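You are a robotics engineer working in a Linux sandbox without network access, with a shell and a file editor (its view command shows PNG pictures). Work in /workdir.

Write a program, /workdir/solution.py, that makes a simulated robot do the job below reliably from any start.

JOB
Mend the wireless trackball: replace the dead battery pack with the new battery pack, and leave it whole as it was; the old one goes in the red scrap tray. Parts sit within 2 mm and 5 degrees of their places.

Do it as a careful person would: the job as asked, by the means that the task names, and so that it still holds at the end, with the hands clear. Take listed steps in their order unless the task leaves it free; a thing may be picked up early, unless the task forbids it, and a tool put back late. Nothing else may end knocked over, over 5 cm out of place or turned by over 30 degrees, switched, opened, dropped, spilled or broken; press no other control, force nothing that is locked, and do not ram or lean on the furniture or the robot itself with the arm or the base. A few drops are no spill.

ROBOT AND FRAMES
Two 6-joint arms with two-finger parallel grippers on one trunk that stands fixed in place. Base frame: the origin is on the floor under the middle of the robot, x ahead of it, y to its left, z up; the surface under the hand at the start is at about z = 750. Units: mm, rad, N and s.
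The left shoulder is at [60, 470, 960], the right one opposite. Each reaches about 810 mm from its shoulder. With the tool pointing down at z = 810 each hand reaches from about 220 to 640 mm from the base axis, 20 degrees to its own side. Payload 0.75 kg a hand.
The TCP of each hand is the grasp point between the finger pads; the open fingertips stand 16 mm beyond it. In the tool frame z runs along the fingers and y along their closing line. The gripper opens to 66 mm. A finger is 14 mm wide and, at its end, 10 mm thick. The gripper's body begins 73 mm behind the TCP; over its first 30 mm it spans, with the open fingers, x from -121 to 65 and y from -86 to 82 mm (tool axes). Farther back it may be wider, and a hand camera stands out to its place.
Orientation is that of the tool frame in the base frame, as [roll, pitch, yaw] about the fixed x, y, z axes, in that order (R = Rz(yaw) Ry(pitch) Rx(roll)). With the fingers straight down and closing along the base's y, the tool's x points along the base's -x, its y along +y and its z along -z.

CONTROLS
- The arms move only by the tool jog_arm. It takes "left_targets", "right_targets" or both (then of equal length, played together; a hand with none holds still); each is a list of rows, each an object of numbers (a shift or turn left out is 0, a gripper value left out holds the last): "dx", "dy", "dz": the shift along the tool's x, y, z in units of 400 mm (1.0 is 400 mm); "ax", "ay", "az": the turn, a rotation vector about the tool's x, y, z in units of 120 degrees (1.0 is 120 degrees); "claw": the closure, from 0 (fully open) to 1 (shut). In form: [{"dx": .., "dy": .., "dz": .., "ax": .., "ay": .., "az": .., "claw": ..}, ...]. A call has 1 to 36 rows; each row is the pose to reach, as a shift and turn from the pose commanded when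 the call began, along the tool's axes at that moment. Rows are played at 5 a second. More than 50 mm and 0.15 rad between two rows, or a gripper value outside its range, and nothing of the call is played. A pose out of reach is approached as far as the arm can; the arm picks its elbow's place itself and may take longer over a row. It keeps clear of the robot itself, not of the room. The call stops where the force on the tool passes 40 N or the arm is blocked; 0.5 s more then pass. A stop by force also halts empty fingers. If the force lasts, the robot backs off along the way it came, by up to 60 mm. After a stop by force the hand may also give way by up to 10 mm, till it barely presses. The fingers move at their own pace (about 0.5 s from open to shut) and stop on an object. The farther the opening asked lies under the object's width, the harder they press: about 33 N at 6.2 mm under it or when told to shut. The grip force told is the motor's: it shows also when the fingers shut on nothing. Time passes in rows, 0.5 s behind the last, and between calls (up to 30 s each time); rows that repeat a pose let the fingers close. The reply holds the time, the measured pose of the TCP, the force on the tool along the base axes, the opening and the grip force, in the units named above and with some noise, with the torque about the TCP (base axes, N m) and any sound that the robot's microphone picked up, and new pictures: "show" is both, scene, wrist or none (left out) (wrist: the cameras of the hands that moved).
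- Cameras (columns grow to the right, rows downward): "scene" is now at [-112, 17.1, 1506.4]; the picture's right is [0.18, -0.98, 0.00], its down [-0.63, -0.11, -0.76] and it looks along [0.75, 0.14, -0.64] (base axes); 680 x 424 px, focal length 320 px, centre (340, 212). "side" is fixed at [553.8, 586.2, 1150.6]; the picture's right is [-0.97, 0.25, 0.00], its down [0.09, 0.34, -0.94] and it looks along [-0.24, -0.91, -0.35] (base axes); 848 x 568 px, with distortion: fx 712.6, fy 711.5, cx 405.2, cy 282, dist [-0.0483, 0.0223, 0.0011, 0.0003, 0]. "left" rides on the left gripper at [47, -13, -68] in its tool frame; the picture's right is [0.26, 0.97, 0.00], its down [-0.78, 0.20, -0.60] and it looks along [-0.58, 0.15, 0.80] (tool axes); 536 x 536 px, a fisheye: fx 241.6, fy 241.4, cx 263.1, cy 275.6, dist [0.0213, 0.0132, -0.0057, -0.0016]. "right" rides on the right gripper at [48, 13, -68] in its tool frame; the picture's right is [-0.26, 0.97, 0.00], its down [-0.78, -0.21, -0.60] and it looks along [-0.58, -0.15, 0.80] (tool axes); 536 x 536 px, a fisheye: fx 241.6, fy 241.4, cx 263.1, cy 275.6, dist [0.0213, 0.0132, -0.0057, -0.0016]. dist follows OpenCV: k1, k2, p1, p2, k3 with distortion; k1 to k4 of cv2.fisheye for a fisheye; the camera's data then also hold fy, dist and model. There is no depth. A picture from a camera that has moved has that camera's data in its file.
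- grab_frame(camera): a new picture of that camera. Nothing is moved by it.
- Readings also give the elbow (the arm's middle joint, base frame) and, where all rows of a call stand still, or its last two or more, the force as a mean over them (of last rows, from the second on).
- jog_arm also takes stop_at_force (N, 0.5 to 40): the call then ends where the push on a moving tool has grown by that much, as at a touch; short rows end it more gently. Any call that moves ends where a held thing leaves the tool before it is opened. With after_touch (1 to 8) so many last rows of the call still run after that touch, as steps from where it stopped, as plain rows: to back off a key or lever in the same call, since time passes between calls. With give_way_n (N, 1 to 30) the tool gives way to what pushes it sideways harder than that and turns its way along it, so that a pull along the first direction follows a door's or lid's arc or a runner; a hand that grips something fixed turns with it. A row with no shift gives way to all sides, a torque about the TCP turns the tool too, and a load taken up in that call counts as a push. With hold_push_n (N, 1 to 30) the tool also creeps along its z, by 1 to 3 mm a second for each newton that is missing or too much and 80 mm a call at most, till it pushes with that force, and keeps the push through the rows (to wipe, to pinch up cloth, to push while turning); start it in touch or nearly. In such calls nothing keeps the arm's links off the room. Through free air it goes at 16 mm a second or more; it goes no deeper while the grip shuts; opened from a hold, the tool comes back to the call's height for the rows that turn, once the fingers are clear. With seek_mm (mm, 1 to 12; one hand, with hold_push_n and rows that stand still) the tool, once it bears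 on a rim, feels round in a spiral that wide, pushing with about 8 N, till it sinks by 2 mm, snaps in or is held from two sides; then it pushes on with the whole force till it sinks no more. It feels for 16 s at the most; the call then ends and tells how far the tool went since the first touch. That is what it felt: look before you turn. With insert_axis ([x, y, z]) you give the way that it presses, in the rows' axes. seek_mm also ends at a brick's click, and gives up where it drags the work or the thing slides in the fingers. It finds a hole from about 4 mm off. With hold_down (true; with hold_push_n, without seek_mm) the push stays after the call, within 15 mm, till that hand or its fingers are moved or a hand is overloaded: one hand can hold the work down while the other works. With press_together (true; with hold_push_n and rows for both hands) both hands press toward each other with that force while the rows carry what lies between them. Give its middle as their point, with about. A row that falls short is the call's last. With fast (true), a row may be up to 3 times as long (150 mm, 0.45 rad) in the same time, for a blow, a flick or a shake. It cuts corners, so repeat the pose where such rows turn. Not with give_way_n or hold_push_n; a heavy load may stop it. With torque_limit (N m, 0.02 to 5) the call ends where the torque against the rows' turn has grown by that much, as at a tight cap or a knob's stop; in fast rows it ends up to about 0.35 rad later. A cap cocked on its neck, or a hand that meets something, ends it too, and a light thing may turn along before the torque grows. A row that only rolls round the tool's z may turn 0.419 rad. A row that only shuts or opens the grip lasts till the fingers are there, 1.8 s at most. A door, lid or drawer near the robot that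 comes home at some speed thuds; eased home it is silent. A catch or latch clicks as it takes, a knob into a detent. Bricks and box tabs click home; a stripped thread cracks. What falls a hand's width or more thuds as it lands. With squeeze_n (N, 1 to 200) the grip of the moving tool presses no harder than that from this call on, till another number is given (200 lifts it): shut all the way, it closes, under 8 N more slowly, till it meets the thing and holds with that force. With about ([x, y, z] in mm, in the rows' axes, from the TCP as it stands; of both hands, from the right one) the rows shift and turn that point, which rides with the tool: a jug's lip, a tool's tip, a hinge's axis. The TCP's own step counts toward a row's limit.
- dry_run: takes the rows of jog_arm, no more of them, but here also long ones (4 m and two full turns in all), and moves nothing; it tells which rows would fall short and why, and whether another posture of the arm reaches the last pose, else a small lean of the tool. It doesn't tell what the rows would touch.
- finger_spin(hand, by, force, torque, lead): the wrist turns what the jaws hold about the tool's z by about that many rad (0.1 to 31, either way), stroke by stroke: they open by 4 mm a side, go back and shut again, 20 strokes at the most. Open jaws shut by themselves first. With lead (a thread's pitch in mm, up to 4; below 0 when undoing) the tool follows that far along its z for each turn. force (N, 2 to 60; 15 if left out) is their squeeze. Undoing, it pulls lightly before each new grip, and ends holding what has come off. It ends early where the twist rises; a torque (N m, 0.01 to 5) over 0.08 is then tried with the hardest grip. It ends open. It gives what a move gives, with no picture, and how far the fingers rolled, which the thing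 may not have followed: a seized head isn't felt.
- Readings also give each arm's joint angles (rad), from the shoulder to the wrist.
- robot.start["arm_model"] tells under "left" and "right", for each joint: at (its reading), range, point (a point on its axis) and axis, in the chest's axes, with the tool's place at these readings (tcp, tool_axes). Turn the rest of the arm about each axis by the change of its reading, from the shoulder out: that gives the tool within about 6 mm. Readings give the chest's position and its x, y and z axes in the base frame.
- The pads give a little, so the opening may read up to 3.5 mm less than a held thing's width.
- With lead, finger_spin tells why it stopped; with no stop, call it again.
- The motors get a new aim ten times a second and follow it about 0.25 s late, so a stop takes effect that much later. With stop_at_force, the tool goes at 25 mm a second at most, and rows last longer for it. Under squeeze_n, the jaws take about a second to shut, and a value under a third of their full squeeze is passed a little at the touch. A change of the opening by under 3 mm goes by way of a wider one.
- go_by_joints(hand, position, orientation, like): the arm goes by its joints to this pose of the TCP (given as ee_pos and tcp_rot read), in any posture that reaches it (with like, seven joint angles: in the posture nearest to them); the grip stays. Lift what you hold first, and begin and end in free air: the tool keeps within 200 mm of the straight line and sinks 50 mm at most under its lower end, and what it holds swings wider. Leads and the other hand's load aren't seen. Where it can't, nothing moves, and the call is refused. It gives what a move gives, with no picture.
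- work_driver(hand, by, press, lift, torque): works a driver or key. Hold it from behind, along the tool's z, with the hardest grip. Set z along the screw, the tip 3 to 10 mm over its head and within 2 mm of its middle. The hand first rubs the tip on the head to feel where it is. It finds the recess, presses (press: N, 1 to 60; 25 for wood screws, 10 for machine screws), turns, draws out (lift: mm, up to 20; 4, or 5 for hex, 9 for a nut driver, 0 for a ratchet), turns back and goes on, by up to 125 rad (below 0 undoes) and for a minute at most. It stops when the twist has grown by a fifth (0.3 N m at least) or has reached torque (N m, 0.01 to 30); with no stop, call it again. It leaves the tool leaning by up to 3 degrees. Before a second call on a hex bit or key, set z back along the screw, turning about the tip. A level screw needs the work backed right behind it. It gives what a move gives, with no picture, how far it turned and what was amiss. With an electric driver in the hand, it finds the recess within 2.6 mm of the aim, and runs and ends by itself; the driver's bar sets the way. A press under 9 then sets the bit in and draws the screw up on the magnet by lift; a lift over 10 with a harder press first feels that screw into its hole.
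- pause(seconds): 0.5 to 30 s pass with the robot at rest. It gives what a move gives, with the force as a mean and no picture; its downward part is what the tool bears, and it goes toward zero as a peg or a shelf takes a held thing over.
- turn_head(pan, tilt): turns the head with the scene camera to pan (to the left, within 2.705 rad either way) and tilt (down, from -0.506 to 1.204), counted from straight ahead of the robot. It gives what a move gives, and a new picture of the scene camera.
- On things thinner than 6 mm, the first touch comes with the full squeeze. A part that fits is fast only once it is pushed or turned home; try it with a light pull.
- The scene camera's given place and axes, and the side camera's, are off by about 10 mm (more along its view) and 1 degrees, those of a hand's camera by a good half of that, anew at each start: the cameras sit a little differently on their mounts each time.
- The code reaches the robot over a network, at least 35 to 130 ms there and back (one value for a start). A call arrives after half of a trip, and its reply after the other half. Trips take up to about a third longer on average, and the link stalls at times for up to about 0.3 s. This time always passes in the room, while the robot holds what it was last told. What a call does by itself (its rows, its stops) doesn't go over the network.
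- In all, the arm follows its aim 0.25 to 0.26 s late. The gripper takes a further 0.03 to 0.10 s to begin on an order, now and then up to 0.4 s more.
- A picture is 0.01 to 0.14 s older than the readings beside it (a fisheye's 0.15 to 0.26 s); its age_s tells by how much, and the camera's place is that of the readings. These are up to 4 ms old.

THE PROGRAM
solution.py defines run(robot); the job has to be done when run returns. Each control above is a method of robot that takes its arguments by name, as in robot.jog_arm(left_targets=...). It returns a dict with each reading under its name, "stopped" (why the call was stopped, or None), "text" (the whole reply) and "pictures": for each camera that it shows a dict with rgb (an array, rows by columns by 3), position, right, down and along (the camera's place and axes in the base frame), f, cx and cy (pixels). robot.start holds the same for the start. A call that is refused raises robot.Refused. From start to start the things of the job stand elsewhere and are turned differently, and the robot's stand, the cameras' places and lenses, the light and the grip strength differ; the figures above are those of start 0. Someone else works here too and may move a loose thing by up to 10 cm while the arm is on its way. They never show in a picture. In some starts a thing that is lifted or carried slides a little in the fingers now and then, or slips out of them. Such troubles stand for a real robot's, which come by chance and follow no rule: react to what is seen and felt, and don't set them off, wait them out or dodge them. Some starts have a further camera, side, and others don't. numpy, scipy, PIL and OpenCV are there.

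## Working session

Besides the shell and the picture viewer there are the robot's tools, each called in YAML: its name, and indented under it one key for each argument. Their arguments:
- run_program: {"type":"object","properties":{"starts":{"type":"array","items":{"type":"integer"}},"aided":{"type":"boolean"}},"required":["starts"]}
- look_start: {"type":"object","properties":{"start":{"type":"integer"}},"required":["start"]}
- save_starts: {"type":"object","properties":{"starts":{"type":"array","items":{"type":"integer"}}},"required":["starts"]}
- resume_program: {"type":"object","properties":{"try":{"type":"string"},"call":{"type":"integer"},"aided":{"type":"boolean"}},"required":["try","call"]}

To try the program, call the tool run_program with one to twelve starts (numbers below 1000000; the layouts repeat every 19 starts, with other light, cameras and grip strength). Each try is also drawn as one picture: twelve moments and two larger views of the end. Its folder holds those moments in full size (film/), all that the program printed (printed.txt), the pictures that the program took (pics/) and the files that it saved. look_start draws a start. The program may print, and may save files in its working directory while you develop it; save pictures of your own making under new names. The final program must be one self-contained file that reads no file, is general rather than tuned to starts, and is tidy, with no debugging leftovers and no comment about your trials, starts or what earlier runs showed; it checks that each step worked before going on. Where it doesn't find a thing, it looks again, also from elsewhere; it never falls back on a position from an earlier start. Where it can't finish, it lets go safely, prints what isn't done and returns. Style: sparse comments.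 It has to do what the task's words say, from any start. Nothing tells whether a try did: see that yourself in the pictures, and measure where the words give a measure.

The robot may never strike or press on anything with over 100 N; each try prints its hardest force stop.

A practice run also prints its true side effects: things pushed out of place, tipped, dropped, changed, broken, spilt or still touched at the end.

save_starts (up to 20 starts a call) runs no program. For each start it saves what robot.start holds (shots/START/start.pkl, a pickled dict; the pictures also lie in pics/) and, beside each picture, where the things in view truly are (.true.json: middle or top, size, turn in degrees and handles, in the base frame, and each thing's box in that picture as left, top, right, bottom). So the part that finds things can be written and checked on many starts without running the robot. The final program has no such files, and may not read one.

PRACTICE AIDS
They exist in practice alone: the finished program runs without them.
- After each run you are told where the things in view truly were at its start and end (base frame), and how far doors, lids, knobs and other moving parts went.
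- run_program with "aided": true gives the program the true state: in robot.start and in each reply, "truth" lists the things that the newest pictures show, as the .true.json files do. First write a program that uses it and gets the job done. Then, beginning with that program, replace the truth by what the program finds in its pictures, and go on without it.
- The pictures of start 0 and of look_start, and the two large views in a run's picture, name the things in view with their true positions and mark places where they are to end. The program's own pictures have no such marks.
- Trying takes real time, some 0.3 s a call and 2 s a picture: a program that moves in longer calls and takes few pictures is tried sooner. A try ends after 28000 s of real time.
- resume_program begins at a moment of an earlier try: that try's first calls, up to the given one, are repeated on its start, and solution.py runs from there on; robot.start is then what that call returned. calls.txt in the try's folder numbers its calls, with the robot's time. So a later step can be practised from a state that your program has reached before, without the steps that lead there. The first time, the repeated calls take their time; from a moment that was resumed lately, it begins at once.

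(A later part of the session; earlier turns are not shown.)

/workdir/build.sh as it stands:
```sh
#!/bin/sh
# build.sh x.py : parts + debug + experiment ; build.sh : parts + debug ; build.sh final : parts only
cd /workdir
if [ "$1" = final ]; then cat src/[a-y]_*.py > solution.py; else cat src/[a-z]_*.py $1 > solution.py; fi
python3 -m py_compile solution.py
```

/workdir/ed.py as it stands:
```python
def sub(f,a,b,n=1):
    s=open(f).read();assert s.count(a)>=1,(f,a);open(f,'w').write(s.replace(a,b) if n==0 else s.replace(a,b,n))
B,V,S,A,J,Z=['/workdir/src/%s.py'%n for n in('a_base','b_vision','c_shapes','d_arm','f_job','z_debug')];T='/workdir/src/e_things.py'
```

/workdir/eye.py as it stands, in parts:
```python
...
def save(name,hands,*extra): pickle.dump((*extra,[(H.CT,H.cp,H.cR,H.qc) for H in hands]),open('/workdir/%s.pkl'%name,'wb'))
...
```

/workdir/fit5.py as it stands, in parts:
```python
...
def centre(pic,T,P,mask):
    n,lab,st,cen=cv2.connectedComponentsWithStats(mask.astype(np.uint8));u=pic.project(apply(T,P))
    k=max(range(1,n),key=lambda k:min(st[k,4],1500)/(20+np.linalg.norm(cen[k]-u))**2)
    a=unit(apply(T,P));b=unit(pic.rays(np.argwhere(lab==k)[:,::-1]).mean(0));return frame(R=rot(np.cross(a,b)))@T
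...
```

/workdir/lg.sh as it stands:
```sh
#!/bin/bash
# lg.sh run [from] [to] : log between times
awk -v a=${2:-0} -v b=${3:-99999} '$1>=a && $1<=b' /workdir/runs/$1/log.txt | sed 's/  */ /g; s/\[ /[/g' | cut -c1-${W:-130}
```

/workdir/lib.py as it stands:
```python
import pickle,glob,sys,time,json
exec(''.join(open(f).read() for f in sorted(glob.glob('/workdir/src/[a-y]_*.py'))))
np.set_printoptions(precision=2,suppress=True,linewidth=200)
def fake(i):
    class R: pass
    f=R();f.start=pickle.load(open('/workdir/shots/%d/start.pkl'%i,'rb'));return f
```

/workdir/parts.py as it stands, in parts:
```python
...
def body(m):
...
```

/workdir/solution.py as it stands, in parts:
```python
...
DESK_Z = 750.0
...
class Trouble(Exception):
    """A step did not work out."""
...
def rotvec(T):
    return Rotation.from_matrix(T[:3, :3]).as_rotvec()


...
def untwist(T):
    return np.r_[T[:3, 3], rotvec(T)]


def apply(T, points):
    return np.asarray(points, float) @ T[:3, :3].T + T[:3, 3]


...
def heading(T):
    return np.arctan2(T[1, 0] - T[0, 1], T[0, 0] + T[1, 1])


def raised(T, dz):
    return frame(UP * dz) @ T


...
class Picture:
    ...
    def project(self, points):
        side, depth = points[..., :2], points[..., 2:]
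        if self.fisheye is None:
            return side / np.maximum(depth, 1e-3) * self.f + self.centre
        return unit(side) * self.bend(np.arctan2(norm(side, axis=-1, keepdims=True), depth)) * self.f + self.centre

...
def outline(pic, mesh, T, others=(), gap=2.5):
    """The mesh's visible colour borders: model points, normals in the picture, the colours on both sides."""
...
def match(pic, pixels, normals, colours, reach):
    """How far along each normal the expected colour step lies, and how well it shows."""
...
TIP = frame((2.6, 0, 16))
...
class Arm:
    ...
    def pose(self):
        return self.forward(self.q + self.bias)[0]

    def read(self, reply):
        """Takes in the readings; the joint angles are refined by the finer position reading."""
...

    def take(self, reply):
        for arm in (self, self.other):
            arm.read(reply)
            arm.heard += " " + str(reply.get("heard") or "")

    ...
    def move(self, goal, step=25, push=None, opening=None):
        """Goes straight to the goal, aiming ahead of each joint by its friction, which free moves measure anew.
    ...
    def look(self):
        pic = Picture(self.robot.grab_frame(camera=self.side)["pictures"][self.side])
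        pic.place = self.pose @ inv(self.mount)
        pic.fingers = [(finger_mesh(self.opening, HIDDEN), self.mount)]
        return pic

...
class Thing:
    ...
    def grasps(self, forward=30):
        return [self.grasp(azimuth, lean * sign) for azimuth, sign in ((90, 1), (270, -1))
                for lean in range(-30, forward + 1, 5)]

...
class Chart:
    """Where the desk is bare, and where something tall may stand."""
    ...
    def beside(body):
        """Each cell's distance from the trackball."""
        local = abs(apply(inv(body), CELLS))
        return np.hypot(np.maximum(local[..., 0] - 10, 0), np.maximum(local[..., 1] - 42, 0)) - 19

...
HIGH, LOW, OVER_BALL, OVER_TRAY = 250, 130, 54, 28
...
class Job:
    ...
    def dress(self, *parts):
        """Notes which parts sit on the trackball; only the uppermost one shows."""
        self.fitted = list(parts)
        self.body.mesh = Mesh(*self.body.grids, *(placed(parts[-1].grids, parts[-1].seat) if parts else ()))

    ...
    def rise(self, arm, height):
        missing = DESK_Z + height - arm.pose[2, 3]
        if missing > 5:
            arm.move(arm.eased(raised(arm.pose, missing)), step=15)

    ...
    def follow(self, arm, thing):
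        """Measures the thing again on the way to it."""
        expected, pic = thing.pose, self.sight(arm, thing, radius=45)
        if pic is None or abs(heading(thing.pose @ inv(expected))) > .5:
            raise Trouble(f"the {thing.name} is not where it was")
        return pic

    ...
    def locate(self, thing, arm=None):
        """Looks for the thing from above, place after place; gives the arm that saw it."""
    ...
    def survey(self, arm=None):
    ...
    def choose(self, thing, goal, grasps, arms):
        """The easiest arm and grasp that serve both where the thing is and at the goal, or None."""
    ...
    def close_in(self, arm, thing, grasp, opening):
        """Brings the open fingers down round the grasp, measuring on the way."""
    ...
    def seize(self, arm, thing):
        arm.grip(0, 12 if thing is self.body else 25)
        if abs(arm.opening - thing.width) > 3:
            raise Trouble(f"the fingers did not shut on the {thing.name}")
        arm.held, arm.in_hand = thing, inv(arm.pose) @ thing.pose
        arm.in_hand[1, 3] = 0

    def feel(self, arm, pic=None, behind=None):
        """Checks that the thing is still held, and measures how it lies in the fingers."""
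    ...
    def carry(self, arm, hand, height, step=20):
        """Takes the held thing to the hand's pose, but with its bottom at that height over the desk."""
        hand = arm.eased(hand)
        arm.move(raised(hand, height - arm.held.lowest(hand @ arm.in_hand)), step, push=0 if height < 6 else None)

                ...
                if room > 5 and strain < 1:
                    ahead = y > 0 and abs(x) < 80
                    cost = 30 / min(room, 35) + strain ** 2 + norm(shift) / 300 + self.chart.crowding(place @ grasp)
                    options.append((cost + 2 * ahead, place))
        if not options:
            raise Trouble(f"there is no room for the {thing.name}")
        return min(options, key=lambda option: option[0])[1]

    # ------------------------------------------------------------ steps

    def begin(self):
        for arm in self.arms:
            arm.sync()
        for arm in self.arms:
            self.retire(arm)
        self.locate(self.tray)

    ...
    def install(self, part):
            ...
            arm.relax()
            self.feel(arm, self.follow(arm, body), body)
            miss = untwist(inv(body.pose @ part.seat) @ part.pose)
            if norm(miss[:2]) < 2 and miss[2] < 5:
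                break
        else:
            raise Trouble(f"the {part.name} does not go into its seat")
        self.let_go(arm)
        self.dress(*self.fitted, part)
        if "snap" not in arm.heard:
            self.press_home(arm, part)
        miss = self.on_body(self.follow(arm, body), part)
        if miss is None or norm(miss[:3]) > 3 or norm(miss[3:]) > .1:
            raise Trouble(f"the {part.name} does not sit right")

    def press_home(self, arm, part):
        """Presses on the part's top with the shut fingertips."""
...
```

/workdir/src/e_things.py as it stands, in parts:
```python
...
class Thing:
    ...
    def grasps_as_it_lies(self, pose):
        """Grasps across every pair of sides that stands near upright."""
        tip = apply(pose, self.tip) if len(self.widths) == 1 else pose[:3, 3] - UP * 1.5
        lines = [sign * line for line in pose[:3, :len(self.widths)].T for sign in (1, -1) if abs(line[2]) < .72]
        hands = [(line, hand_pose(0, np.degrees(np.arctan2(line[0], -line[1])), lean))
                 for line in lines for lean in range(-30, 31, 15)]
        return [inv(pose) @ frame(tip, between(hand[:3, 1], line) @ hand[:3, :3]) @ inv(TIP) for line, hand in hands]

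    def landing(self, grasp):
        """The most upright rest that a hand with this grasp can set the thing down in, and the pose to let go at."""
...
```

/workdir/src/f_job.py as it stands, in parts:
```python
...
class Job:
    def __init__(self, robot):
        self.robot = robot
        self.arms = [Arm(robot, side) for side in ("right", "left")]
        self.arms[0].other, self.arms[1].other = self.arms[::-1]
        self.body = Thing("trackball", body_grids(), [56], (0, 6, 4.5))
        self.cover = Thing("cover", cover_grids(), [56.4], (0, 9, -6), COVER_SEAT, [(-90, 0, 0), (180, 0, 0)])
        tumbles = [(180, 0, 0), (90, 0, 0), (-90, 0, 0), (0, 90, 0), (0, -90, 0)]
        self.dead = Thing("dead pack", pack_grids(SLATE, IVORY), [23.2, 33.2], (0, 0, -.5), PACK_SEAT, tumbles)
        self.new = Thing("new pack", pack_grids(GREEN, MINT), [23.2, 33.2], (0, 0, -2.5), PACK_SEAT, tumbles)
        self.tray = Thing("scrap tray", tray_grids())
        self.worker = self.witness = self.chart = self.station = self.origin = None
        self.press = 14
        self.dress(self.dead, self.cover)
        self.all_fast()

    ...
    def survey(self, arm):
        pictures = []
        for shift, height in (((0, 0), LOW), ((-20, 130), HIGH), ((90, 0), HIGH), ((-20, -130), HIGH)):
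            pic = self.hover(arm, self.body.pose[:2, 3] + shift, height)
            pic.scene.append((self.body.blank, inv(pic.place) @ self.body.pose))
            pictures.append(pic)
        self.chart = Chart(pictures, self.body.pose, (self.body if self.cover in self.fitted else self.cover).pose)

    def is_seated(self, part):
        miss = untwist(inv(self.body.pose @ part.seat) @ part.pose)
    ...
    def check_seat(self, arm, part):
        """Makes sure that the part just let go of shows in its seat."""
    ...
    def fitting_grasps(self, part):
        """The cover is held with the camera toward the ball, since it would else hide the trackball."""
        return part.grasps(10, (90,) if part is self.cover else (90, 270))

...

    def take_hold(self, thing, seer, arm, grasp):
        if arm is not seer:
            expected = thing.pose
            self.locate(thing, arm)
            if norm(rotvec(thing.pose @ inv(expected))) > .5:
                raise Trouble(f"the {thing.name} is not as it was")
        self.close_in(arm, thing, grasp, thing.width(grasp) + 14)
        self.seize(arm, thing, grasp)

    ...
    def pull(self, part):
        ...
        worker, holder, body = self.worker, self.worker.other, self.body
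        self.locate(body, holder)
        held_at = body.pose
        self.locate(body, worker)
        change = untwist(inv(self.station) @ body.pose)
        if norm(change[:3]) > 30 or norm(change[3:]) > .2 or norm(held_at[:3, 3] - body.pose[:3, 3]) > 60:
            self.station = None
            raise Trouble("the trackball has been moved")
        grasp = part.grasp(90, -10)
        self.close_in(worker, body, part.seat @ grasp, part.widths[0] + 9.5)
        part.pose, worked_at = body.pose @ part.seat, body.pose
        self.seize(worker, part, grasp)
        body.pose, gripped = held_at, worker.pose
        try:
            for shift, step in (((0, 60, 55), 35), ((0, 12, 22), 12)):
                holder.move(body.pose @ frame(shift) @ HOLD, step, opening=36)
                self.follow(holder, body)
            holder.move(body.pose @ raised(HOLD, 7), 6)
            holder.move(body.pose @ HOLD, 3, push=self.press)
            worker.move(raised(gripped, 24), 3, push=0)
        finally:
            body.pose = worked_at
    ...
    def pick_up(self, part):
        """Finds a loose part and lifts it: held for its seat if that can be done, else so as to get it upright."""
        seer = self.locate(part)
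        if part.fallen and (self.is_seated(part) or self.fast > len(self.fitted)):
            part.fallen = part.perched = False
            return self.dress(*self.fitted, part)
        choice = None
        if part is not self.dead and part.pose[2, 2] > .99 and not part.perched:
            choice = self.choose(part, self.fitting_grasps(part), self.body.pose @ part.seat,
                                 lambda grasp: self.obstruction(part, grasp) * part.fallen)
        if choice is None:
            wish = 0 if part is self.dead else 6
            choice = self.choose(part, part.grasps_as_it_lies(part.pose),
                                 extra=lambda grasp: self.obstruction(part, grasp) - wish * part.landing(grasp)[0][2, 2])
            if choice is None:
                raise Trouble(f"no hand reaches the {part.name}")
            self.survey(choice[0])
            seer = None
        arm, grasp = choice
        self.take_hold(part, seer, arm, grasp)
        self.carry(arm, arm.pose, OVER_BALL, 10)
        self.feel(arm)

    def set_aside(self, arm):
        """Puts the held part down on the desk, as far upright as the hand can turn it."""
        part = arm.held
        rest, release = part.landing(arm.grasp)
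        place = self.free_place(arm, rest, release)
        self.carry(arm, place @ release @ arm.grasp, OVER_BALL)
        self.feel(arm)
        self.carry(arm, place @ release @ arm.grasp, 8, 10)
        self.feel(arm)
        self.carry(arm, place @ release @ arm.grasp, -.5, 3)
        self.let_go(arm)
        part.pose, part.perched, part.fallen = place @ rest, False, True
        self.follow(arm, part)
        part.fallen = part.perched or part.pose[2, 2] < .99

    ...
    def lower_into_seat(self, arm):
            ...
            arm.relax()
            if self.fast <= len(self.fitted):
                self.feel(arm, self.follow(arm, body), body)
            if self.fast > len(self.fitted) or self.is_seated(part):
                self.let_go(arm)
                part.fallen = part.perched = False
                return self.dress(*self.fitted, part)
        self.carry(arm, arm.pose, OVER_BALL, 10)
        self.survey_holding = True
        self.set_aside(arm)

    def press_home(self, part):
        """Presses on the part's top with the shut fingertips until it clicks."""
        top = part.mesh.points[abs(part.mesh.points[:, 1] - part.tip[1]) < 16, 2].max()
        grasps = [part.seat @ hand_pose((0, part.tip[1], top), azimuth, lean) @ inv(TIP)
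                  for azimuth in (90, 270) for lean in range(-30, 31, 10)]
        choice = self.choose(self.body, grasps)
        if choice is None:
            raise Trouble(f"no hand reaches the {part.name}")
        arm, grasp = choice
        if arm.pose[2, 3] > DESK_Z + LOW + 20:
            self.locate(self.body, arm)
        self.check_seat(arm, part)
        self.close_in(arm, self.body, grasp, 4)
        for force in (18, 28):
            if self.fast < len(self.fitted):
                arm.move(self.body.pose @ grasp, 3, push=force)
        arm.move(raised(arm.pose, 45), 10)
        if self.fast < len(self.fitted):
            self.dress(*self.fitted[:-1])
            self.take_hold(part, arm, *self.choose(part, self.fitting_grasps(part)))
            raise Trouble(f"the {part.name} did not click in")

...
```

```bash
cd /workdir; cat > /tmp/e1.py <<'EOF'
from ed import *
s=open(J).read()
a=s.index("    def press_home(self, part):"); b=s.index("    # ------------------------------------------------------------ steps")
s=s[:a]+'''    def press_home(self, part):
        """Presses on the part's top with the shut fingertips; if it does not click, takes it up for another try."""
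        choice = self.choose(self.body, [part.seat @ grasp for grasp in self.fitting_grasps(part)])
        if choice is None:
            raise Trouble(f"no hand reaches the {part.name}")
        arm, grasp = choice
        if arm.pose[2, 3] > DESK_Z + LOW + 20:
            self.locate(self.body, arm)
        self.check_seat(arm, part)
        press = raised(grasp, part.mesh.points[:, 2].max() - part.tip[2] - 1)
        self.close_in(arm, self.body, press, 4)
        for force in (18, 28):
            if self.fast < len(self.fitted):
                arm.move(self.body.pose @ press, 3, push=force)
        self.rise(arm, 75)
        if self.fast < len(self.fitted):
            self.grip_in_seat(arm, part, inv(part.seat) @ grasp)
            self.dress(*self.fitted[:-1])

'''+s[b:]
open(J,'w').write(s)
sub(J,'''        grasp = part.grasp(90, -10)
        self.close_in(worker, body, part.seat @ grasp, part.widths[0] + 9.5)
        part.pose, worked_at = body.pose @ part.seat, body.pose
        self.seize(worker, part, grasp)
        body.pose, gripped = held_at, worker.pose
''','''        self.grip_in_seat(worker, part, part.grasp(90, -10))
        worked_at, body.pose, gripped = body.pose, held_at, worker.pose
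''')
sub(J,'''    def take_hold(self, thing, seer, arm, grasp):''','''    def grip_in_seat(self, arm, part, grasp):
        self.close_in(arm, self.body, part.seat @ grasp, part.widths[0] + 9.5)
        part.pose = self.body.pose @ part.seat
        self.seize(arm, part, grasp)

    def take_hold(self, thing, seer, arm, grasp):''')
sub(J,"        self.survey_holding = True\n","")
sub(J,'''                return self.dress(*self.fitted, part)
        self.carry(arm, arm.pose, OVER_BALL, 10)''','''                self.dress(*self.fitted, part)
                self.follow(arm, body)
                return
        self.carry(arm, arm.pose, OVER_BALL, 10)''')
sub(J,"self.worker = self.witness = self.chart =","self.worker = self.witness = self.surveyor = self.chart =")
sub(J,"(self.body if self.cover in self.fitted else self.cover).pose)\n","(self.body if self.cover in self.fitted else self.cover).pose)\n        self.surveyor = arm\n")
sub(J,'''        rest, release = part.landing(arm.grasp)
        place = self.free_place''','''        if self.surveyor is not arm:
            self.survey(self.locate(self.body, arm))
            self.feel(arm)
        rest, release = part.landing(arm.grasp)
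        place = self.free_place''')
sub(J,"part.pose, part.perched, part.fallen = place @ rest, False, True\n","part.pose, part.perched, part.fallen, self.surveyor = place @ rest, False, True, None\n")
sub(A,'''        pic = Picture(self.robot.grab_frame(camera=self.side)["pictures"][self.side])
''','''        reply = self.robot.grab_frame(camera=self.side)
        self.listen(reply)
        pic = Picture(reply["pictures"][self.side])
''')
sub(A,'''    def take(self, reply):
        heard = str(reply.get("heard"))
        self.clicks += heard.count("snap") - heard.count("pop")
''','''    def listen(self, reply):
        heard = str(reply.get("heard"))
        self.clicks += heard.count("snap") - heard.count("pop")

    def take(self, reply):
        self.listen(reply)
''')
EOF
python3 - <<'EOF'
import sys; sys.path.insert(0,'/workdir'); exec(open('/tmp/e1.py').read())
EOF
cat > src/z_debug.py <<'EOF'

# ---------------------------------------------------------------- debug
import pickle as _pk, time as _tm, traceback as _tb
from PIL import Image as _Im
np.set_printoptions(precision=2,suppress=True,linewidth=200)
_log=open('log.txt','w');_st=dict(t=0,n=0,fit=None,g=[])
def say(*a): print('%6.1f'%_st['t'],*a,file=_log,flush=True)
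def deg(T): return np.degrees(rotvec(T))
def show(T): return '%s %s'%(T[:3,3].round(1),np.degrees(Rotation.from_matrix(T[:3,:3]).as_euler('xyz')).round(0))
def tw(x): return None if x is None else '%s %s'%(x[:3].round(1),np.degrees(x[3:]).round(1))
def _wrap(cls,name,after=None,before=None):
    f=getattr(cls,name)
    def g(*a,**k):
        if before: before(*a,**k)
        r=f(*a,**k)
        if after: after(r,*a,**k)
        return r
    setattr(cls,name,g)
def _take(r,s,reply):
    _st['t']=reply.get('clock',_st['t'])
    if s.side+'_mean force' in reply: _st['reply']=reply
    if reply.get('heard') or reply.get('stopped'): say('   !!',reply.get('heard') or '',reply.get('stopped') or '')
_wrap(Arm,'listen',_take)
def _move(r,s,goal,*a,**k):
    F=np.array(_st.get('reply',{}).get(s.side+'_mean force',[0,0,0]))
    say('move',s.side[0],s.pose[:3,3].round(1),'err',(s.pose[:3,3]-goal[:3,3]).round(1),deg(s.pose@inv(goal)).round(1),'Fz',F[2].round(),'op',s.opening,'push %s'%k['push'] if k.get('push') is not None else '')
_wrap(Arm,'move',_move)
_wrap(Arm,'grip',lambda r,s,*a,**k:say('grip',s.side[0],a,s.opening,s.pose[:3,3].round(1)))
def draw(pic,mesh,T,others,S=320):
    P,n,c=outline(pic,mesh,T,others);u=pic.project(apply(T,P));U=pic.project(apply(T,mesh.points))
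    m=(U.min(0)+U.max(0))/2;h=min((U.max(0)-U.min(0)).max()/2+25,300);k=S/2/h
    M=np.array([[k,0,-k*(m[0]-h)],[0,k,-k*(m[1]-h)]]);im=cv2.warpAffine(pic.rgb.astype(np.uint8),M,(S,S),flags=cv2.INTER_CUBIC)
    if len(u)>1:
        for a,e,g in zip(u,*match(pic,u,n,c,3)): cv2.circle(im,tuple(int(round(v*16)) for v in M@[*a,1]),12,(0,255,0) if g>.15 and abs(e)<1.2 else (255,0,255),-1,cv2.LINE_AA,4)
    return im
def _dump(pic,mesh,T,others,q):
    _st['n']+=1
    im=draw(pic,mesh,T,others);cv2.putText(im,'%d t%.0f q%.2f'%(_st['n'],_st['t'],q),(3,310),0,.5,(255,255,0),1)
    _Im.fromarray(im).save('fit%03d.jpg'%_st['n'],quality=88);return '#%d'%_st['n']
_fit=fit
def fit(pic,mesh,prior,spread,others=(),*a,**k):
    r=_fit(pic,mesh,prior,spread,others,*a,**k);_st['g'].append((pic,mesh,r[0],list(others),r[2]));return r
def _clear(*a,**k): _st['g']=[];_st['c']=_tm.process_time()
def _best():
    return (max(_st['g'],key=lambda e:e[4]) if _st['g'] else None)
def _sight(r,s,arm,thing,*a,**k):
    b=_best()
    say('   sight',arm.side[0],thing.name,show(thing.pose)+' perched'*thing.perched if r else 'NONE','q',[round(float(e[4]),2) for e in _st['g'][:1]+sorted(_st['g'][1:],key=lambda e:-e[4])[:2]],_dump(*b) if b else '','%.1fs'%(_tm.process_time()-_st['c']),'b',(arm.bias*1000).round().astype(int))
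_wrap(Job,'sight',_sight,_clear)
def _feel0(s,arm,*a,**k): _clear();_st['h']=arm.in_hand
def _feel(r,s,arm,*a,**k):
    b=_best();say('   feel',show(arm.grasp@TIP),'q %.2f'%b[4],_dump(*b));d=untwist(inv(_st['h'])@arm.in_hand)
    if norm(d[:3])>3.5 or norm(d[3:])>.1: say('   !! shifted',arm.held.name,tw(d))
_wrap(Job,'feel',_feel,_feel0)
def _seated(r,s,part): say('   seated',r,tw(untwist(inv(s.body.pose@part.seat)@part.pose)),'q %.2f'%_st['g'][-1][4],_dump(*_st['g'][-1]))
_wrap(Job,'is_seated',_seated)
_wrap(Job,'plan_station',lambda r,s:say('station',r[0].side,show(r[1]),r[1] is s.body.pose))
_wrap(Job,'free_place',lambda r,s,*a,**k:say('free place',show(r),'%.1fs'%(_tm.process_time()-_st['c'])),_clear)
_wrap(Job,'in_tray',lambda r,s,*a,**k:say('in tray',r))
_wrap(Job,'suits_seat',lambda r,s,arm:r or say('   !! unsuited',show(arm.grasp@TIP)))
for _n in 'begin set_up pull put_back recover leave locate pick_up set_aside lay_in_tray lower_into_seat survey slide press_home lower_and_let_go'.split():
    _wrap(Job,_n,before=lambda s,*a,_n=_n,**k:say('==',_n,*[getattr(x,'name',None) or getattr(x,'side','') for x in a]))
def _chart(r,s,pics,body,cover):
    im=np.dstack([255*(s.to_tall==0),np.clip(s.to_things*4,0,255),255*(Chart.beside(body)<0)]).astype(np.uint8)
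    _Im.fromarray(im[::-1,::-1]).save('chart%03d.png'%_st['t'])
_wrap(Chart,'__init__',_chart)
_wrap(Trouble,'__init__',before=lambda s,*a:say('** TROUBLE',*a))
_search=search
def search(pic,mesh,rest,centre,radius,*a,**k):
    t=_tm.process_time();r=_search(pic,mesh,rest,centre,radius,*a,**k);say('      search',np.array(centre[:2]).round(),radius,['%.2f (%.0f,%.0f) %.0f'%(s,*T[:2,3],np.degrees(heading(T))) for s,T in r[:2]],'%.1fs'%(_tm.process_time()-t));return r
_looks=[]
def _look(pic,s):
    _looks.append(dict(t=_st['t'],side=s.side,place=pic.place.copy(),mount=s.mount,opening=s.opening,q=s.q.copy(),bias=s.bias.copy(),held=s.held and s.held.name,in_hand=s.in_hand));_pk.dump(_looks,open('looks.pkl','wb'))
_wrap(Arm,'look',_look)
EOF
cat > ev.sh <<'EOF'
#!/bin/bash
# events of all starts of a run
for d in /workdir/runs/$1*; do echo "--- $(basename $d) t=$(tail -1 $d/log.txt | awk '{print $1}'): $(grep '\*\*\|!!\|press_home\|set_aside\|== slide\|pick_up' $d/log.txt | sed "s/  */ /g; s/\[ /[/g; s/!! //; s/== //; s/\.[0-9] / /; s/; the commanded pose is now the measured one//" | cut -c1-${W:-100} | tr '\n' ';')"; done
EOF
./build.sh; python3 -m pyflakes solution.py 2>/dev/null | head; python3 - <<'EOF'
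from lib import *
t=time.time();j=Job(fake(3));print(time.time()-t)
for p in (j.cover,j.new):
    print(p.name,[r[2,3].round(1) for r in p.rests], p.mesh.points[:,2].max())
    for g in p.grasps(10)[::4]:
        r,rel=p.landing(g);print(r[2,2].round(),np.degrees(rotvec(rel)).round(),end=' | ')
    print()
    for r in p.rests:
        G=p.grasps_as_it_lies(r);print(len(G),[int(round(p.landing(g)[0][2,2])) for g in G])
EOF
```

```text
0.9016139507293701
cover [np.float64(12.0), np.float64(28.0), np.float64(17.4)] 17.434998576577552
1.0 [0. 0. 0.] | 1.0 [0. 0. 0.] | 1.0 [0. 0. 0.] | 1.0 [0. 0. 0.] | 1.0 [0. 0. 0.] | 
10 [1, 1, 1, 1, 1, 1, 1, 1, 1, 1]
10 [0, 0, 0, 0, 0, 1, 0, 0, 0, 0]
10 [-1, -1, -1, -1, -1, 0, -1, -1, -1, -1]
new pack [np.float64(7.0), np.float64(7.1), np.float64(17.0), np.float64(17.0), np.float64(12.0), np.float64(12.0)] 7.1
1.0 [0. 0. 0.] | 1.0 [0. 0. 0.] | 1.0 [0. 0. 0.] | 1.0 [0. 0. 0.] | 1.0 [0. 0. 0.] | 
20 [1, 1, 1, 1, 1, 1, 1, 1, 1, 1, 1, 1, 1, 1, 1, 1, 1, 1, 1, 1]
20 [0, -1, -1, -1, -1, 0, -1, -1, -1, -1, 0, -1, -1, -1, -1, 0, -1, -1, -1, -1]
10 [1, 0, 0, 0, 0, 0, 0, 0, 0, 0]
10 [0, 0, 0, 0, 0, 1, 0, 0, 0, 0]
10 [1, 0, 0, 0, 0, 0, 0, 0, 0, 0]
10 [0, 0, 0, 0, 0, 1, 0, 0, 0, 0]
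```

run_program:
  starts: [4,12,13,0]

```text
start 4: the program crashed; ended at 336 s after 181 calls; force stops 0; side effects: tb pack on the floor; picture: runs/028_start4/film.png
truly, at the start (base frame, mm): wireless trackball middle [450.0, -55.0, 772.0], turned -88.0 degrees; new battery pack middle [397.0, 98.0, 757.0], turned 83.0 degrees; palm cover middle [419.0, -56.0, 775.0], turned -88.0 degrees; red scrap tray top [440.0, -185.0, 754.0], turned -90.0 degrees; scrap tray middle [440.0, -185.0, 760.0], turned -90.0 degrees; instruction card middle [432.0, -350.0, 751.0], turned -97.0 degrees; sponge middle [618.0, 225.0, 766.0]; lid middle [720.0, -5.0, 960.0], turned -90.0 degrees; mug middle [660.0, 95.0, 797.0], turned -150.0 degrees; water bottle middle [720.0, -5.0, 856.0], turned -90.0 degrees
truly, at the end (base frame, mm): wireless trackball middle [390.0, -55.0, 772.0], turned -5.0 degrees; new battery pack middle [312.0, 13.0, 12.0], turned -103.0 degrees; palm cover middle [329.0, -179.0, 764.0], turned 86.0 degrees; dead battery pack middle [443.0, -185.0, 761.0], turned -4.0 degrees; red scrap tray top [440.0, -185.0, 754.0], turned -90.0 degrees; scrap tray middle [440.0, -185.0, 760.0], turned -90.0 degrees; instruction card middle [432.0, -350.0, 751.0], turned -97.0 degrees
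truly, parts that move: top pedestal drawer slides from 0 (shut) to 455 (open) mm: 0 at the start, 0 to 0 on the way, 0 at the end; print button slides from 0 (shut) to 2 (open) mm: -0 at the start, -0 to -0 on the way, -0 at the end; red game controller right stick turns from -22 (shut) to 22 (open) degrees: 0 at the start, 0 to 0 on the way, 0 at the end; red game controller button 3 slides from 0 (shut) to 2 (open) mm: -0 at the start, -0 to -0 on the way, -0 at the end; red game controller button 2 slides from 0 (shut) to 2 (open) mm: -0 at the start, -0 to -0 on the way, -0 at the end; red game controller button 4 slides from 0 (shut) to 2 (open) mm: -0 at the start, -0 to -0 on the way, -0 at the end
^^^^^^^^^^^^^^^^^^^^^^^^
  File "solution.py", line 1385, in <genexpr>
    while steps and any(job.attempt(*steps[0]) for _ in range(18)):
                        ~~~~~~~~~~~^^^^^^^^^^^
  File "solution.py", line 1372, in attempt
    return action()
  File "solution.py", line 1382, in <lambda>
    (job.scrap_dead_pack, "scrapping the dead pack"), (lambda: job.install(job.new), "fitting the new pack"),
                                                               ~~~~~~~~~~~^^^^^^^^^
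  File "solution.py", line 1327, in install
    self.pick_up(part)
    ~~~~~~~~~~~~^^^^^^
  File "solution.py", line 1403, in g
    r=f(*a,**k)
  File "solution.py", line 1168, in pick_up
    seer = self.locate(part)
  File "solution.py", line 1403, in g
    r=f(*a,**k)
  File "solution.py", line 886, in locate
    for spot, radius in self.spots(thing):
                        ~~~~~~~~~~^^^^^^^
  File "solution.py", line 878, in spots
    for pose in self.guesses(pic, thing, np.array([380.0, 0]), 330)[:3]:
                ~~~~~~~~~~~~^^^^^^^^^^^^^^^^^^^^^^^^^^^^^^^^^^^^^^^
  File "solution.py", line 830, in guesses
    found = sorted((entry for rest in rests for entry in search(pic, thing.mesh, rest, centre, radius)),
                   key=lambda entry: -entry[0])
  File "solution.py", line 830, in <genexpr>
    found = sorted((entry for rest in rests for entry in search(pic, thing.mesh, rest, centre, radius)),
                                                         ~~~~~~^^^^^^^^^^^^^^^^^^^^^^^^^^^^^^^^^^^^^^^
  File "solution.py", line 1458, in search
    t=_tm.process_time();r=_search(pic,mesh,rest,centre,radius,*a,**k);say('      search',np.array(centre[:2]).round(),radius,['%.2f (%.0f,%.0f) %.0f'%(s,*T[:2,3],np.degrees(heading(T))) for s,T in r[:2]],'%.1fs'%(_tm.process_time()-t));return r
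                           ~~~~~~~^^^^^^^^^^^^^^^^^^^^^^^^^^^^^^^^^^^^
  File "solution.py", line 297, in search
    shifts = np.vstack([shifts[pic.sample(spots, tinted)[:, 0] > (.2 if SLATE in mesh.colours else .4)], [0, 0, 0]])
                               ~~~~~~~~~~^^^^^^^^^^^^^^^
  File "solution.py", line 131, in sample
    return cv2.remap(image, grid, None, cv2.INTER_LINEAR).reshape(*pixels.shape[:-1], -1)
           ~~~~~~~~~^^^^^^^^^^^^^^^^^^^^^^^^^^^^^^^^^^^^^
cv2.error: OpenCV(4.12.0) /io/opencv/modules/imgproc/src/imgwarp.cpp:1713: error: (-215:Assertion failed) dst.cols < SHRT_MAX && dst.rows < SHRT_MAX && src.cols < SHRT_MAX && src.rows < SHRT_MAX in function 'remap'

start 12: the program ran to its end; ended at 1131 s after 693 calls; force stops 0; side effects: none; picture: runs/028_start12/film.png
truly, at the start (base frame, mm): wireless trackball middle [297.0, 78.0, 772.0], turned -96.0 degrees; new battery pack middle [413.0, -62.0, 757.0], turned 47.0 degrees; palm cover middle [266.0, 81.0, 775.0], turned -96.0 degrees; red scrap tray top [290.0, -135.0, 754.0], turned -90.0 degrees; scrap tray middle [290.0, -135.0, 760.0], turned -90.0 degrees; lid middle [570.0, 45.0, 960.0], turned -90.0 degrees; sponge middle [468.0, 275.0, 766.0]; mug middle [510.0, 145.0, 797.0], turned -150.0 degrees; print button middle [582.0, 254.0, 803.0], slid to -0.0 (shut 0.0, open 2.0); instruction card middle [308.0, -302.0, 751.0], turned -89.0 degrees; water bottle middle [570.0, 45.0, 856.0], turned -90.0 degrees; cross screwdriver middle [475.0, -265.0, 765.0], turned -76.0 degrees; game case middle [550.0, -86.0, 785.0], turned -101.0 degrees; red game controller button 3 middle [530.0, 393.0, 791.0], slid to -0.0 (shut 0.0, open 2.0); red game controller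 button 2 middle [541.0, 382.0, 789.0], slid to -0.0 (shut 0.0, open 2.0); red game controller right stick middle [521.0, 419.0, 801.0], turned to 0.0 degrees (shut -22.0, open 22.0)
truly, at the end (base frame, mm): wireless trackball middle [341.0, 57.0, 772.0], turned -180.0 degrees; new battery pack middle [341.0, 81.0, 765.0], turned -180.0 degrees; palm cover middle [364.0, 177.0, 764.0], turned 138.0 degrees; dead battery pack middle [292.0, -137.0, 761.0], turned 162.0 degrees; red scrap tray top [290.0, -136.0, 754.0], turned -90.0 degrees; instruction card middle [308.0, -302.0, 751.0], turned -89.0 degrees; red game controller right stick middle [521.0, 419.0, 801.0], turned to 0.0 degrees (shut -22.0, open 22.0); sponge middle [468.0, 275.0, 766.0]; red game controller direction pad middle [520.0, 471.0, 794.0], slid to -0.0 (shut 0.0, open 2.0); red game controller button 3 middle [530.0, 393.0, 791.0], slid to -0.0 (shut 0.0, open 2.0); red game controller home button middle [530.0, 445.0, 791.0], slid to -0.0 (shut 0.0, open 2.0); red game controller middle [507.0, 445.0, 771.0], turned -90.0 degrees; red game controller button 4 middle [541.0, 404.0, 789.0], slid to -0.0 (shut 0.0, open 2.0); red game controller button 2 middle [541.0, 382.0, 789.0], slid to -0.0 (shut 0.0, open 2.0); cross screwdriver middle [475.0, -265.0, 765.0], turned -76.0 degrees; red game controller button 1 middle [552.0, 393.0, 787.0], slid to -0.0 (shut 0.0, open 2.0)
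truly, parts that move: print button slides from 0 (shut) to 2 (open) mm: -0 at the start, -0 to -0 on the way, -0 at the end; red game controller button 3 slides from 0 (shut) to 2 (open) mm: -0 at the start, -0 to -0 on the way, -0 at the end; red game controller button 2 slides from 0 (shut) to 2 (open) mm: -0 at the start, -0 to -0 on the way, -0 at the end; red game controller right stick turns from -22 (shut) to 22 (open) degrees: 0 at the start, 0 to 0 on the way, 0 at the end; red game controller button 1 slides from 0 (shut) to 2 (open) mm: -0 at the start, -0 to -0 on the way, -0 at the end; label printer lid turns from 0 (shut) to 105 (open) degrees: -0 at the start, -0 to -0 on the way, -0 at the end; red game controller direction pad slides from 0 (shut) to 2 (open) mm: -0 at the start, -0 to -0 on the way, -0 at the end; red game controller left stick turns from -22 (shut) to 22 (open) degrees: 0 at the start, 0 to 0 on the way, 0 at the end
While closing the cover: the cover is not to be seen
While closing the cover: the cover is not to be seen
While closing the cover: the cover is not to be seen
While closing the cover: the cover is not to be seen
While closing the cover: the cover is not to be seen
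While closing the cover: the cover is not to be seen
While closing the cover: the cover is not to be seen
While closing the cover: the cover is not to be seen
While closing the cover: the cover is not to be seen
While closing the cover: the cover is not to be seen
While closing the cover: the cover is not to be seen
While closing the cover: the cover is not to be seen
While closing the cover: the cover is not to be seen
While closing the cover: the cover is not to be seen
While closing the cover: the cover is not to be seen
While closing the cover: the cover is not to be seen
While closing the cover: the cover is not to be seen
While closing the cover: the cover is not to be seen
Not done: closing the cover, putting the trackball back, checking the cover

start 13: the program ran to its end; ended at 379 s after 244 calls; force stops 0; side effects: none; picture: runs/028_start13/film.png
truly, at the start (base frame, mm): wireless trackball middle [406.0, -59.0, 772.0], turned -104.0 degrees; new battery pack middle [269.0, -28.0, 757.0], turned 163.0 degrees; palm cover middle [376.0, -52.0, 775.0], turned -104.0 degrees; red scrap tray top [340.0, -185.0, 754.0], turned -90.0 degrees; scrap tray middle [340.0, -185.0, 760.0], turned -90.0 degrees; instruction card middle [363.0, -328.0, 751.0], turned -95.0 degrees; cross screwdriver middle [525.0, -315.0, 765.0], turned -76.0 degrees; lid middle [620.0, -5.0, 960.0], turned -90.0 degrees; game case middle [600.0, -136.0, 785.0], turned -101.0 degrees; game case middle [600.0, -133.0, 771.0], turned -84.0 degrees; game case middle [600.0, -130.0, 757.0], turned -95.0 degrees; mug middle [560.0, 95.0, 797.0], turned -150.0 degrees; water bottle middle [620.0, -5.0, 856.0], turned -90.0 degrees; sponge middle [518.0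, 225.0, 766.0]
truly, at the end (base frame, mm): wireless trackball middle [401.0, -58.0, 772.0], turned -101.0 degrees; new battery pack middle [378.0, -53.0, 765.0], turned -101.0 degrees; palm cover middle [371.0, -52.0, 775.0], turned -102.0 degrees; dead battery pack middle [341.0, -185.0, 761.0], turned 12.0 degrees; red scrap tray top [340.0, -185.0, 754.0], turned -90.0 degrees; instruction card middle [363.0, -328.0, 751.0], turned -95.0 degrees; scrap tray middle [340.0, -185.0, 760.0], turned -90.0 degrees; cross screwdriver middle [525.0, -315.0, 765.0], turned -76.0 degrees; red game controller right stick middle [571.0, 369.0, 801.0], turned to 0.0 degrees (shut -22.0, open 22.0); red game controller direction pad middle [570.0, 421.0, 794.0], slid to -0.0 (shut 0.0, open 2.0); red game controller middle [557.0, 395.0, 771.0], turned -90.0 degrees; sponge middle [518.0, 225.0, 766.0]; marker pen middle [525.0, 560.0, 759.0], turned -102.0 degrees; red game controller left stick middle [594.0, 447.0, 796.0], turned to 0.0 degrees (shut -22.0, open 22.0)
truly, parts that move: red game controller right stick turns from -22 (shut) to 22 (open) degrees: 0 at the start, 0 to 0 on the way, 0 at the end; red game controller left stick turns from -22 (shut) to 22 (open) degrees: 0 at the start, 0 to 0 on the way, 0 at the end; red game controller direction pad slides from 0 (shut) to 2 (open) mm: -0 at the start, -0 to -0 on the way, -0 at the end; print button slides from 0 (shut) to 2 (open) mm: -0 at the start, -0 to -0 on the way, -0 at the end; red game controller button 2 slides from 0 (shut) to 2 (open) mm: -0 at the start, -0 to -0 on the way, -0 at the end; label printer lid turns from 0 (shut) to 105 (open) degrees: -0 at the start, -0 to -0 on the way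, -0 at the end; duplicator power switch turns from -9 (shut) to 9 (open) degrees: -9 at the start, -9 to -9 on the way, -9 at the end
Done.

start 0: the program ran to its end; ended at 434 s after 279 calls; force stops 0; side effects: none; picture: runs/028_start0/film.png
truly, at the start (base frame, mm): wireless trackball middle [549.0, -113.0, 772.0], turned -59.0 degrees; new battery pack middle [437.0, -136.0, 757.0], turned 165.0 degrees; palm cover middle [523.0, -128.0, 775.0], turned -59.0 degrees; red scrap tray top [484.0, 47.0, 754.0], turned -1.0 degrees; scrap tray middle [484.0, 47.0, 760.0], turned -1.0 degrees; instruction card middle [488.0, -296.0, 751.0], turned -86.0 degrees; cross screwdriver middle [675.0, -315.0, 765.0], turned -76.0 degrees; sponge middle [668.0, 225.0, 766.0]
truly, at the end (base frame, mm): wireless trackball middle [548.0, -109.0, 772.0], turned -58.0 degrees; new battery pack middle [527.0, -122.0, 765.0], turned -58.0 degrees; palm cover middle [521.0, -125.0, 775.0], turned -58.0 degrees; dead battery pack middle [496.0, 57.0, 761.0], turned 13.0 degrees; red scrap tray top [487.0, 49.0, 754.0], turned -1.0 degrees; instruction card middle [488.0, -296.0, 751.0], turned -86.0 degrees
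truly, parts that move: red game controller right stick turns from -22 (shut) to 22 (open) degrees: 0 at the start, 0 to 0 on the way, 0 at the end; red game controller button 3 slides from 0 (shut) to 2 (open) mm: -0 at the start, -0 to -0 on the way, -0 at the end; red game controller button 2 slides from 0 (shut) to 2 (open) mm: -0 at the start, -0 to -0 on the way, -0 at the end; top pedestal drawer slides from 0 (shut) to 455 (open) mm: 0 at the start, 0 to 0 on the way, 0 at the end; print button slides from 0 (shut) to 2 (open) mm: -0 at the start, -0 to -0 on the way, -0 at the end; label printer lid turns from 0 (shut) to 105 (open) degrees: -0 at the start, -0 to -0 on the way, -0 at the end
Done.
```

```bash
cd /workdir; ./ev.sh 028 | cut -c1-900; W=150 ./lg.sh 028_start4 215 340 | grep -v '^ *[0-9.]* *search' | cut -c1-150 | tail -75
```

```text
--- 028_start0 t=433.6:  33 slide right; 121 pop ; 133 set_aside right; 193 pop ; 228 pick_up new pack; 279 press_home new pack; 289 snap ; 291 pick_up cover; 332 snap ; 354 slide right; 398 slide right;
--- 028_start12 t=1131.3:  34 slide left; 126 pop ; 138 set_aside left; 201 pop ; 237 pick_up new pack; 293 shifted new pack [-0.3 -1.1 2.3] [-6.1 0.6 -0.3]; 310 press_home new pack; 334 snap ; 335 pick_up cover; 379 ** TROUBLE the cover is not to be seen; 379 pick_up cover; 425 ** TROUBLE the cover is not to be seen; 425 pick_up cover; 470 ** TROUBLE the cover is not to be seen; 470 pick_up cover; 516 ** TROUBLE the cover is not to be seen; 516 pick_up cover; 561 ** TROUBLE the cover is not to be seen; 561 pick_up cover; 607 ** TROUBLE the cover is not to be seen; 607 pick_up cover; 651 ** TROUBLE the cover is not to be seen; 651 pick_up cover; 697 ** TROUBLE the cover is not to be seen; 697 pick_up cover; 742 ** TROUBLE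 the cover is not to be seen; 742 pick_up cover; 786 ** TROUBLE the cover is not to be seen; 786 pick_up cover; 829 ** TROUBLE the cover is not to be seen; 829 pick_up c
--- 028_start13 t=378.7:  30 slide right; 116 pop ; 128 set_aside right; 188 pop ; 219 pick_up new pack; 268 press_home new pack; 279 snap ; 280 pick_up cover; 321 snap ; 342 slide right;
--- 028_start4 t=318.5:  29 slide right; 115 pop ; 127 set_aside right; 188 pop ; 203 shifted dead pack [-0.1 -0.9 -3.2] [-7.2 0. -0.1]; 219 pick_up new pack; 261 shifted new pack [0.1 0.3 -6.8] [-4.3 0. -0. ]; 261 unsuited [-0.1 -0.9 4.5] [-180. -4. 90.]; 261 set_aside left; 272 thud ; 273 ** TROUBLE the new pack is not where it was; 273 pick_up new pack;
 217.5 move r [397.3 -223.8 1000.1] err [1.5 -2.5 0.1] [-0.3 -0.3 -0.1] Fz -4.0 op 66.5 
 217.5 sight r scrap tray [443.8 -176.6 750. ] [0. 0. 91.] q [0.91] #42 0.1s b [0 7 -23 12 -12 43]
 219.7 move r [416.1 -196.3 879.6] err [-1.9 -0. -0.4] [-0. 0.3 -0. ] Fz 2.0 op 66.5 
 219.7 sight r scrap tray [450.3 -183.8 750. ] [0. 0. 91.] q [0.95] #43 0.1s b [0 9 -25 -6 -11 53]
 219.7 in tray True
 219.7 == pick_up new pack
 219.7 == locate new pack
 227.6 move r [263.5 -397.1 1002.5] err [3.5 2.9 2.5] [0.2 -0.5 -0.5] Fz 2.0 op 66.5 
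 230.3 move l [363. 148.5 998.9] err [1.7 0.4 -1.1] [-0.2 -0.2 0.2] Fz -3.0 op 66.1 
 232.7 move l [375.8 119.5 876. ] err [-0.1 0.9 -4. ] [0.6 0.5 0. ] Fz 3.0 op 66.1 
 232.7 sight l new pack [399.7 94.1 757. ] [0. 0. 83.] q [0.87] #44 0.5s b [0 7 0 8 -29 11]
 232.7 == survey left
 235.2 move l [352.3 6.3 882.4] err [-0.5 -1.5 2.4] [-0.1 -0.4 -0.2] Fz -1.0 op 66.1 
 237.5 move l [337.1 124.6 995. ] err [1.1 3.8 -5. ] [0.8 0.4 -0.1] Fz 1.0 op 66.1 
 239.0 move l [378.2 75.7 999.7] err [1. 0.2 -0.3] [0. -0.2 -0.3] Fz -3.0 op 66.1 
 240.9 move l [280. 13.3 999.6] err [1.7 -0. -0.4] [0.1 -0.1 0.2] Fz -4.0 op 66.1 
 240.9 == locate new pack left
 244.0 move l [358.5 138.7 999.3] err [0.8 -1.8 -0.7] [0. -0.2 0.3] Fz 2.0 op 66.1 
 246.9 move l [377.2 114.8 879.7] err [-0.9 1.3 -0.3] [0. -0.1 0.1] Fz 3.0 op 66.1 
 246.9 sight l new pack [400.2 91.9 757. ] [0. 0. 83.] q [0.88, 0.88, 0.88] #45 0.5s b [0 9 0 11 -37 12]
 249.9 move l [404.7 93.7 872.2] err [1.9 2. 0.7] [0.3 0. 0.1] Fz -0.0 op 66.1 
 249.9 sight l new pack [403.4 91.9 757. ] [0. 0. 83.] q [0.83] #46 0.1s b [0 9 -2 6 -40 13]
 251.9 move l [406.8 91.2 818.3] err [0.8 -0.3 1.8] [0. -0.3 -0.3] Fz 2.0 op 36.8 
 251.9 sight l new pack [406.1 94.1 757. ] [0. 0. 82.] q [0.93] #47 0.1s b [0 6 -3 -3 -41 13]
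 254.0 move l [409.1 94.2 786.2] err [0.5 0.5 -1.3] [-0.2 0.1 0.1] Fz 2.0 op 36.8 
 254.0 sight l new pack [407.7 96.5 757. ] [0. 0. 82.] q [0.94] #48 0.1s b [0 5 -4 -15 -39 14]
 255.8 move l [410. 95.5 776.1] err [-0.3 -0.6 0.6] [0.2 -0.1 -0.1] Fz 3.0 op 36.8 
 257.4 move l [410.2 94.7 771.7] err [-0. -1.4 0.2] [-0.1 -0.1 -0.2] Fz 3.0 op 36.8 push 0
 259.0 grip l (0, 25) 23.7 [410.2 94.6 770.8]
 261.2 move l [410. 94.3 823.9] err [-0.3 -0.3 -0.9] [0.1 -0.1 0.2] Fz -5.0 op 22.9 
 261.2 feel [-0.1 -0.9 4.5] [-180. -4. 90.] q 0.95 #49
 261.2 !! shifted new pack [0.1 0.3 -6.8] [-4.3 0. -0. ]
 261.2 !! unsuited [-0.1 -0.9 4.5] [-180. -4. 90.]
 261.2 == set_aside left
 261.2 free place [304.7 1.7 750. ] [0. 0. 127.] 2.5s
 266.4 move l [308.2 4.8 830.1] err [-0.2 0.4 -1.2] [0.1 0.1 -0.1] Fz 1.0 op 22.9 
 266.4 feel [-0.1 -0.4 6.2] [-180. -3. 90.] q 0.95 #50
 268.6 move l [307.6 3.3 788.4] err [-0.2 -0.7 1.3] [0.1 -0. 0.3] Fz 2.0 op 22.9 
 268.6 feel [-0.1 -0.4 6.3] [-180. -3. 90.] q 0.94 #51
 270.5 move l [306.9 3.2 778.9] err [-0.8 -0.8 0.3] [0.1 0. -0.3] Fz 2.0 op 22.9 push 0
 272.1 !! thud 
 272.1 grip l (32.9,) 33.1 [307.3 3. 778.7]
 273.9 move l [307. 2.6 824.9] err [-0.3 -0.5 -0.1] [-0.1 0.1 0.1] Fz -4.0 op 33.1 
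 273.9 sight l trackball [395.8 -56.3 750. ] [0. 0. -5.] q [0.86] #52 0.1s b [0 7 -1 -10 -29 15]
 273.9 sight l new pack NONE q [0.0] #53 3.8s b [0 7 -1 -10 -29 15]
 273.9 ** TROUBLE the new pack is not where it was
 273.9 == recover
 273.9 == pick_up new pack
 273.9 == locate new pack
 279.4 move l [304.7 4.6 840.4] err [-0. -0.1 0.4] [0. 0.1 -0.1] Fz -4.0 op 33.1 
 283.2 move l [275.6 57.6 1001.4] err [-0.2 0.5 1.4] [-0.1 -0.1 -0.2] Fz -4.0 op 66.0 
 283.2 sight l trackball [392.7 -58.1 750. ] [0. 0. -5.] q [0.9] #54 0.1s b [0 8 5 -9 -32 13]
 295.6 move l [269.6 143.4 999.7] err [-1.1 -0.8 -0.3] [-0.1 -0.1 -0.2] Fz 1.0 op 66.0 
 295.6 sight l trackball [391.9 -57.9 750. ] [0. 0. -5.] q [0.93] #55 0.1s b [0 8 5 -9 -35 13]
 315.6 move l [260.9 399.5 999.3] err [0.9 -0.5 -0.7] [-0.3 -0.4 -0.1] Fz 1.0 op 66.0 
 318.5 move r [272.8 -142.9 999.8] err [1.9 -2. -0.2] [-0.1 0.1 -0.3] Fz -3.0 op 66.5 
 318.5 sight r trackball [391. -54.1 750. ] [0. 0. -4.] q [0.84] #56 0.2s b [0 12 -17 0 -14 53]
 318.5 sight r scrap tray [453.9 -187.3 750. ] [0. 0. 91.] q [0.91] #57 0.1s b [0 12 -18 -21 -12 57]
```

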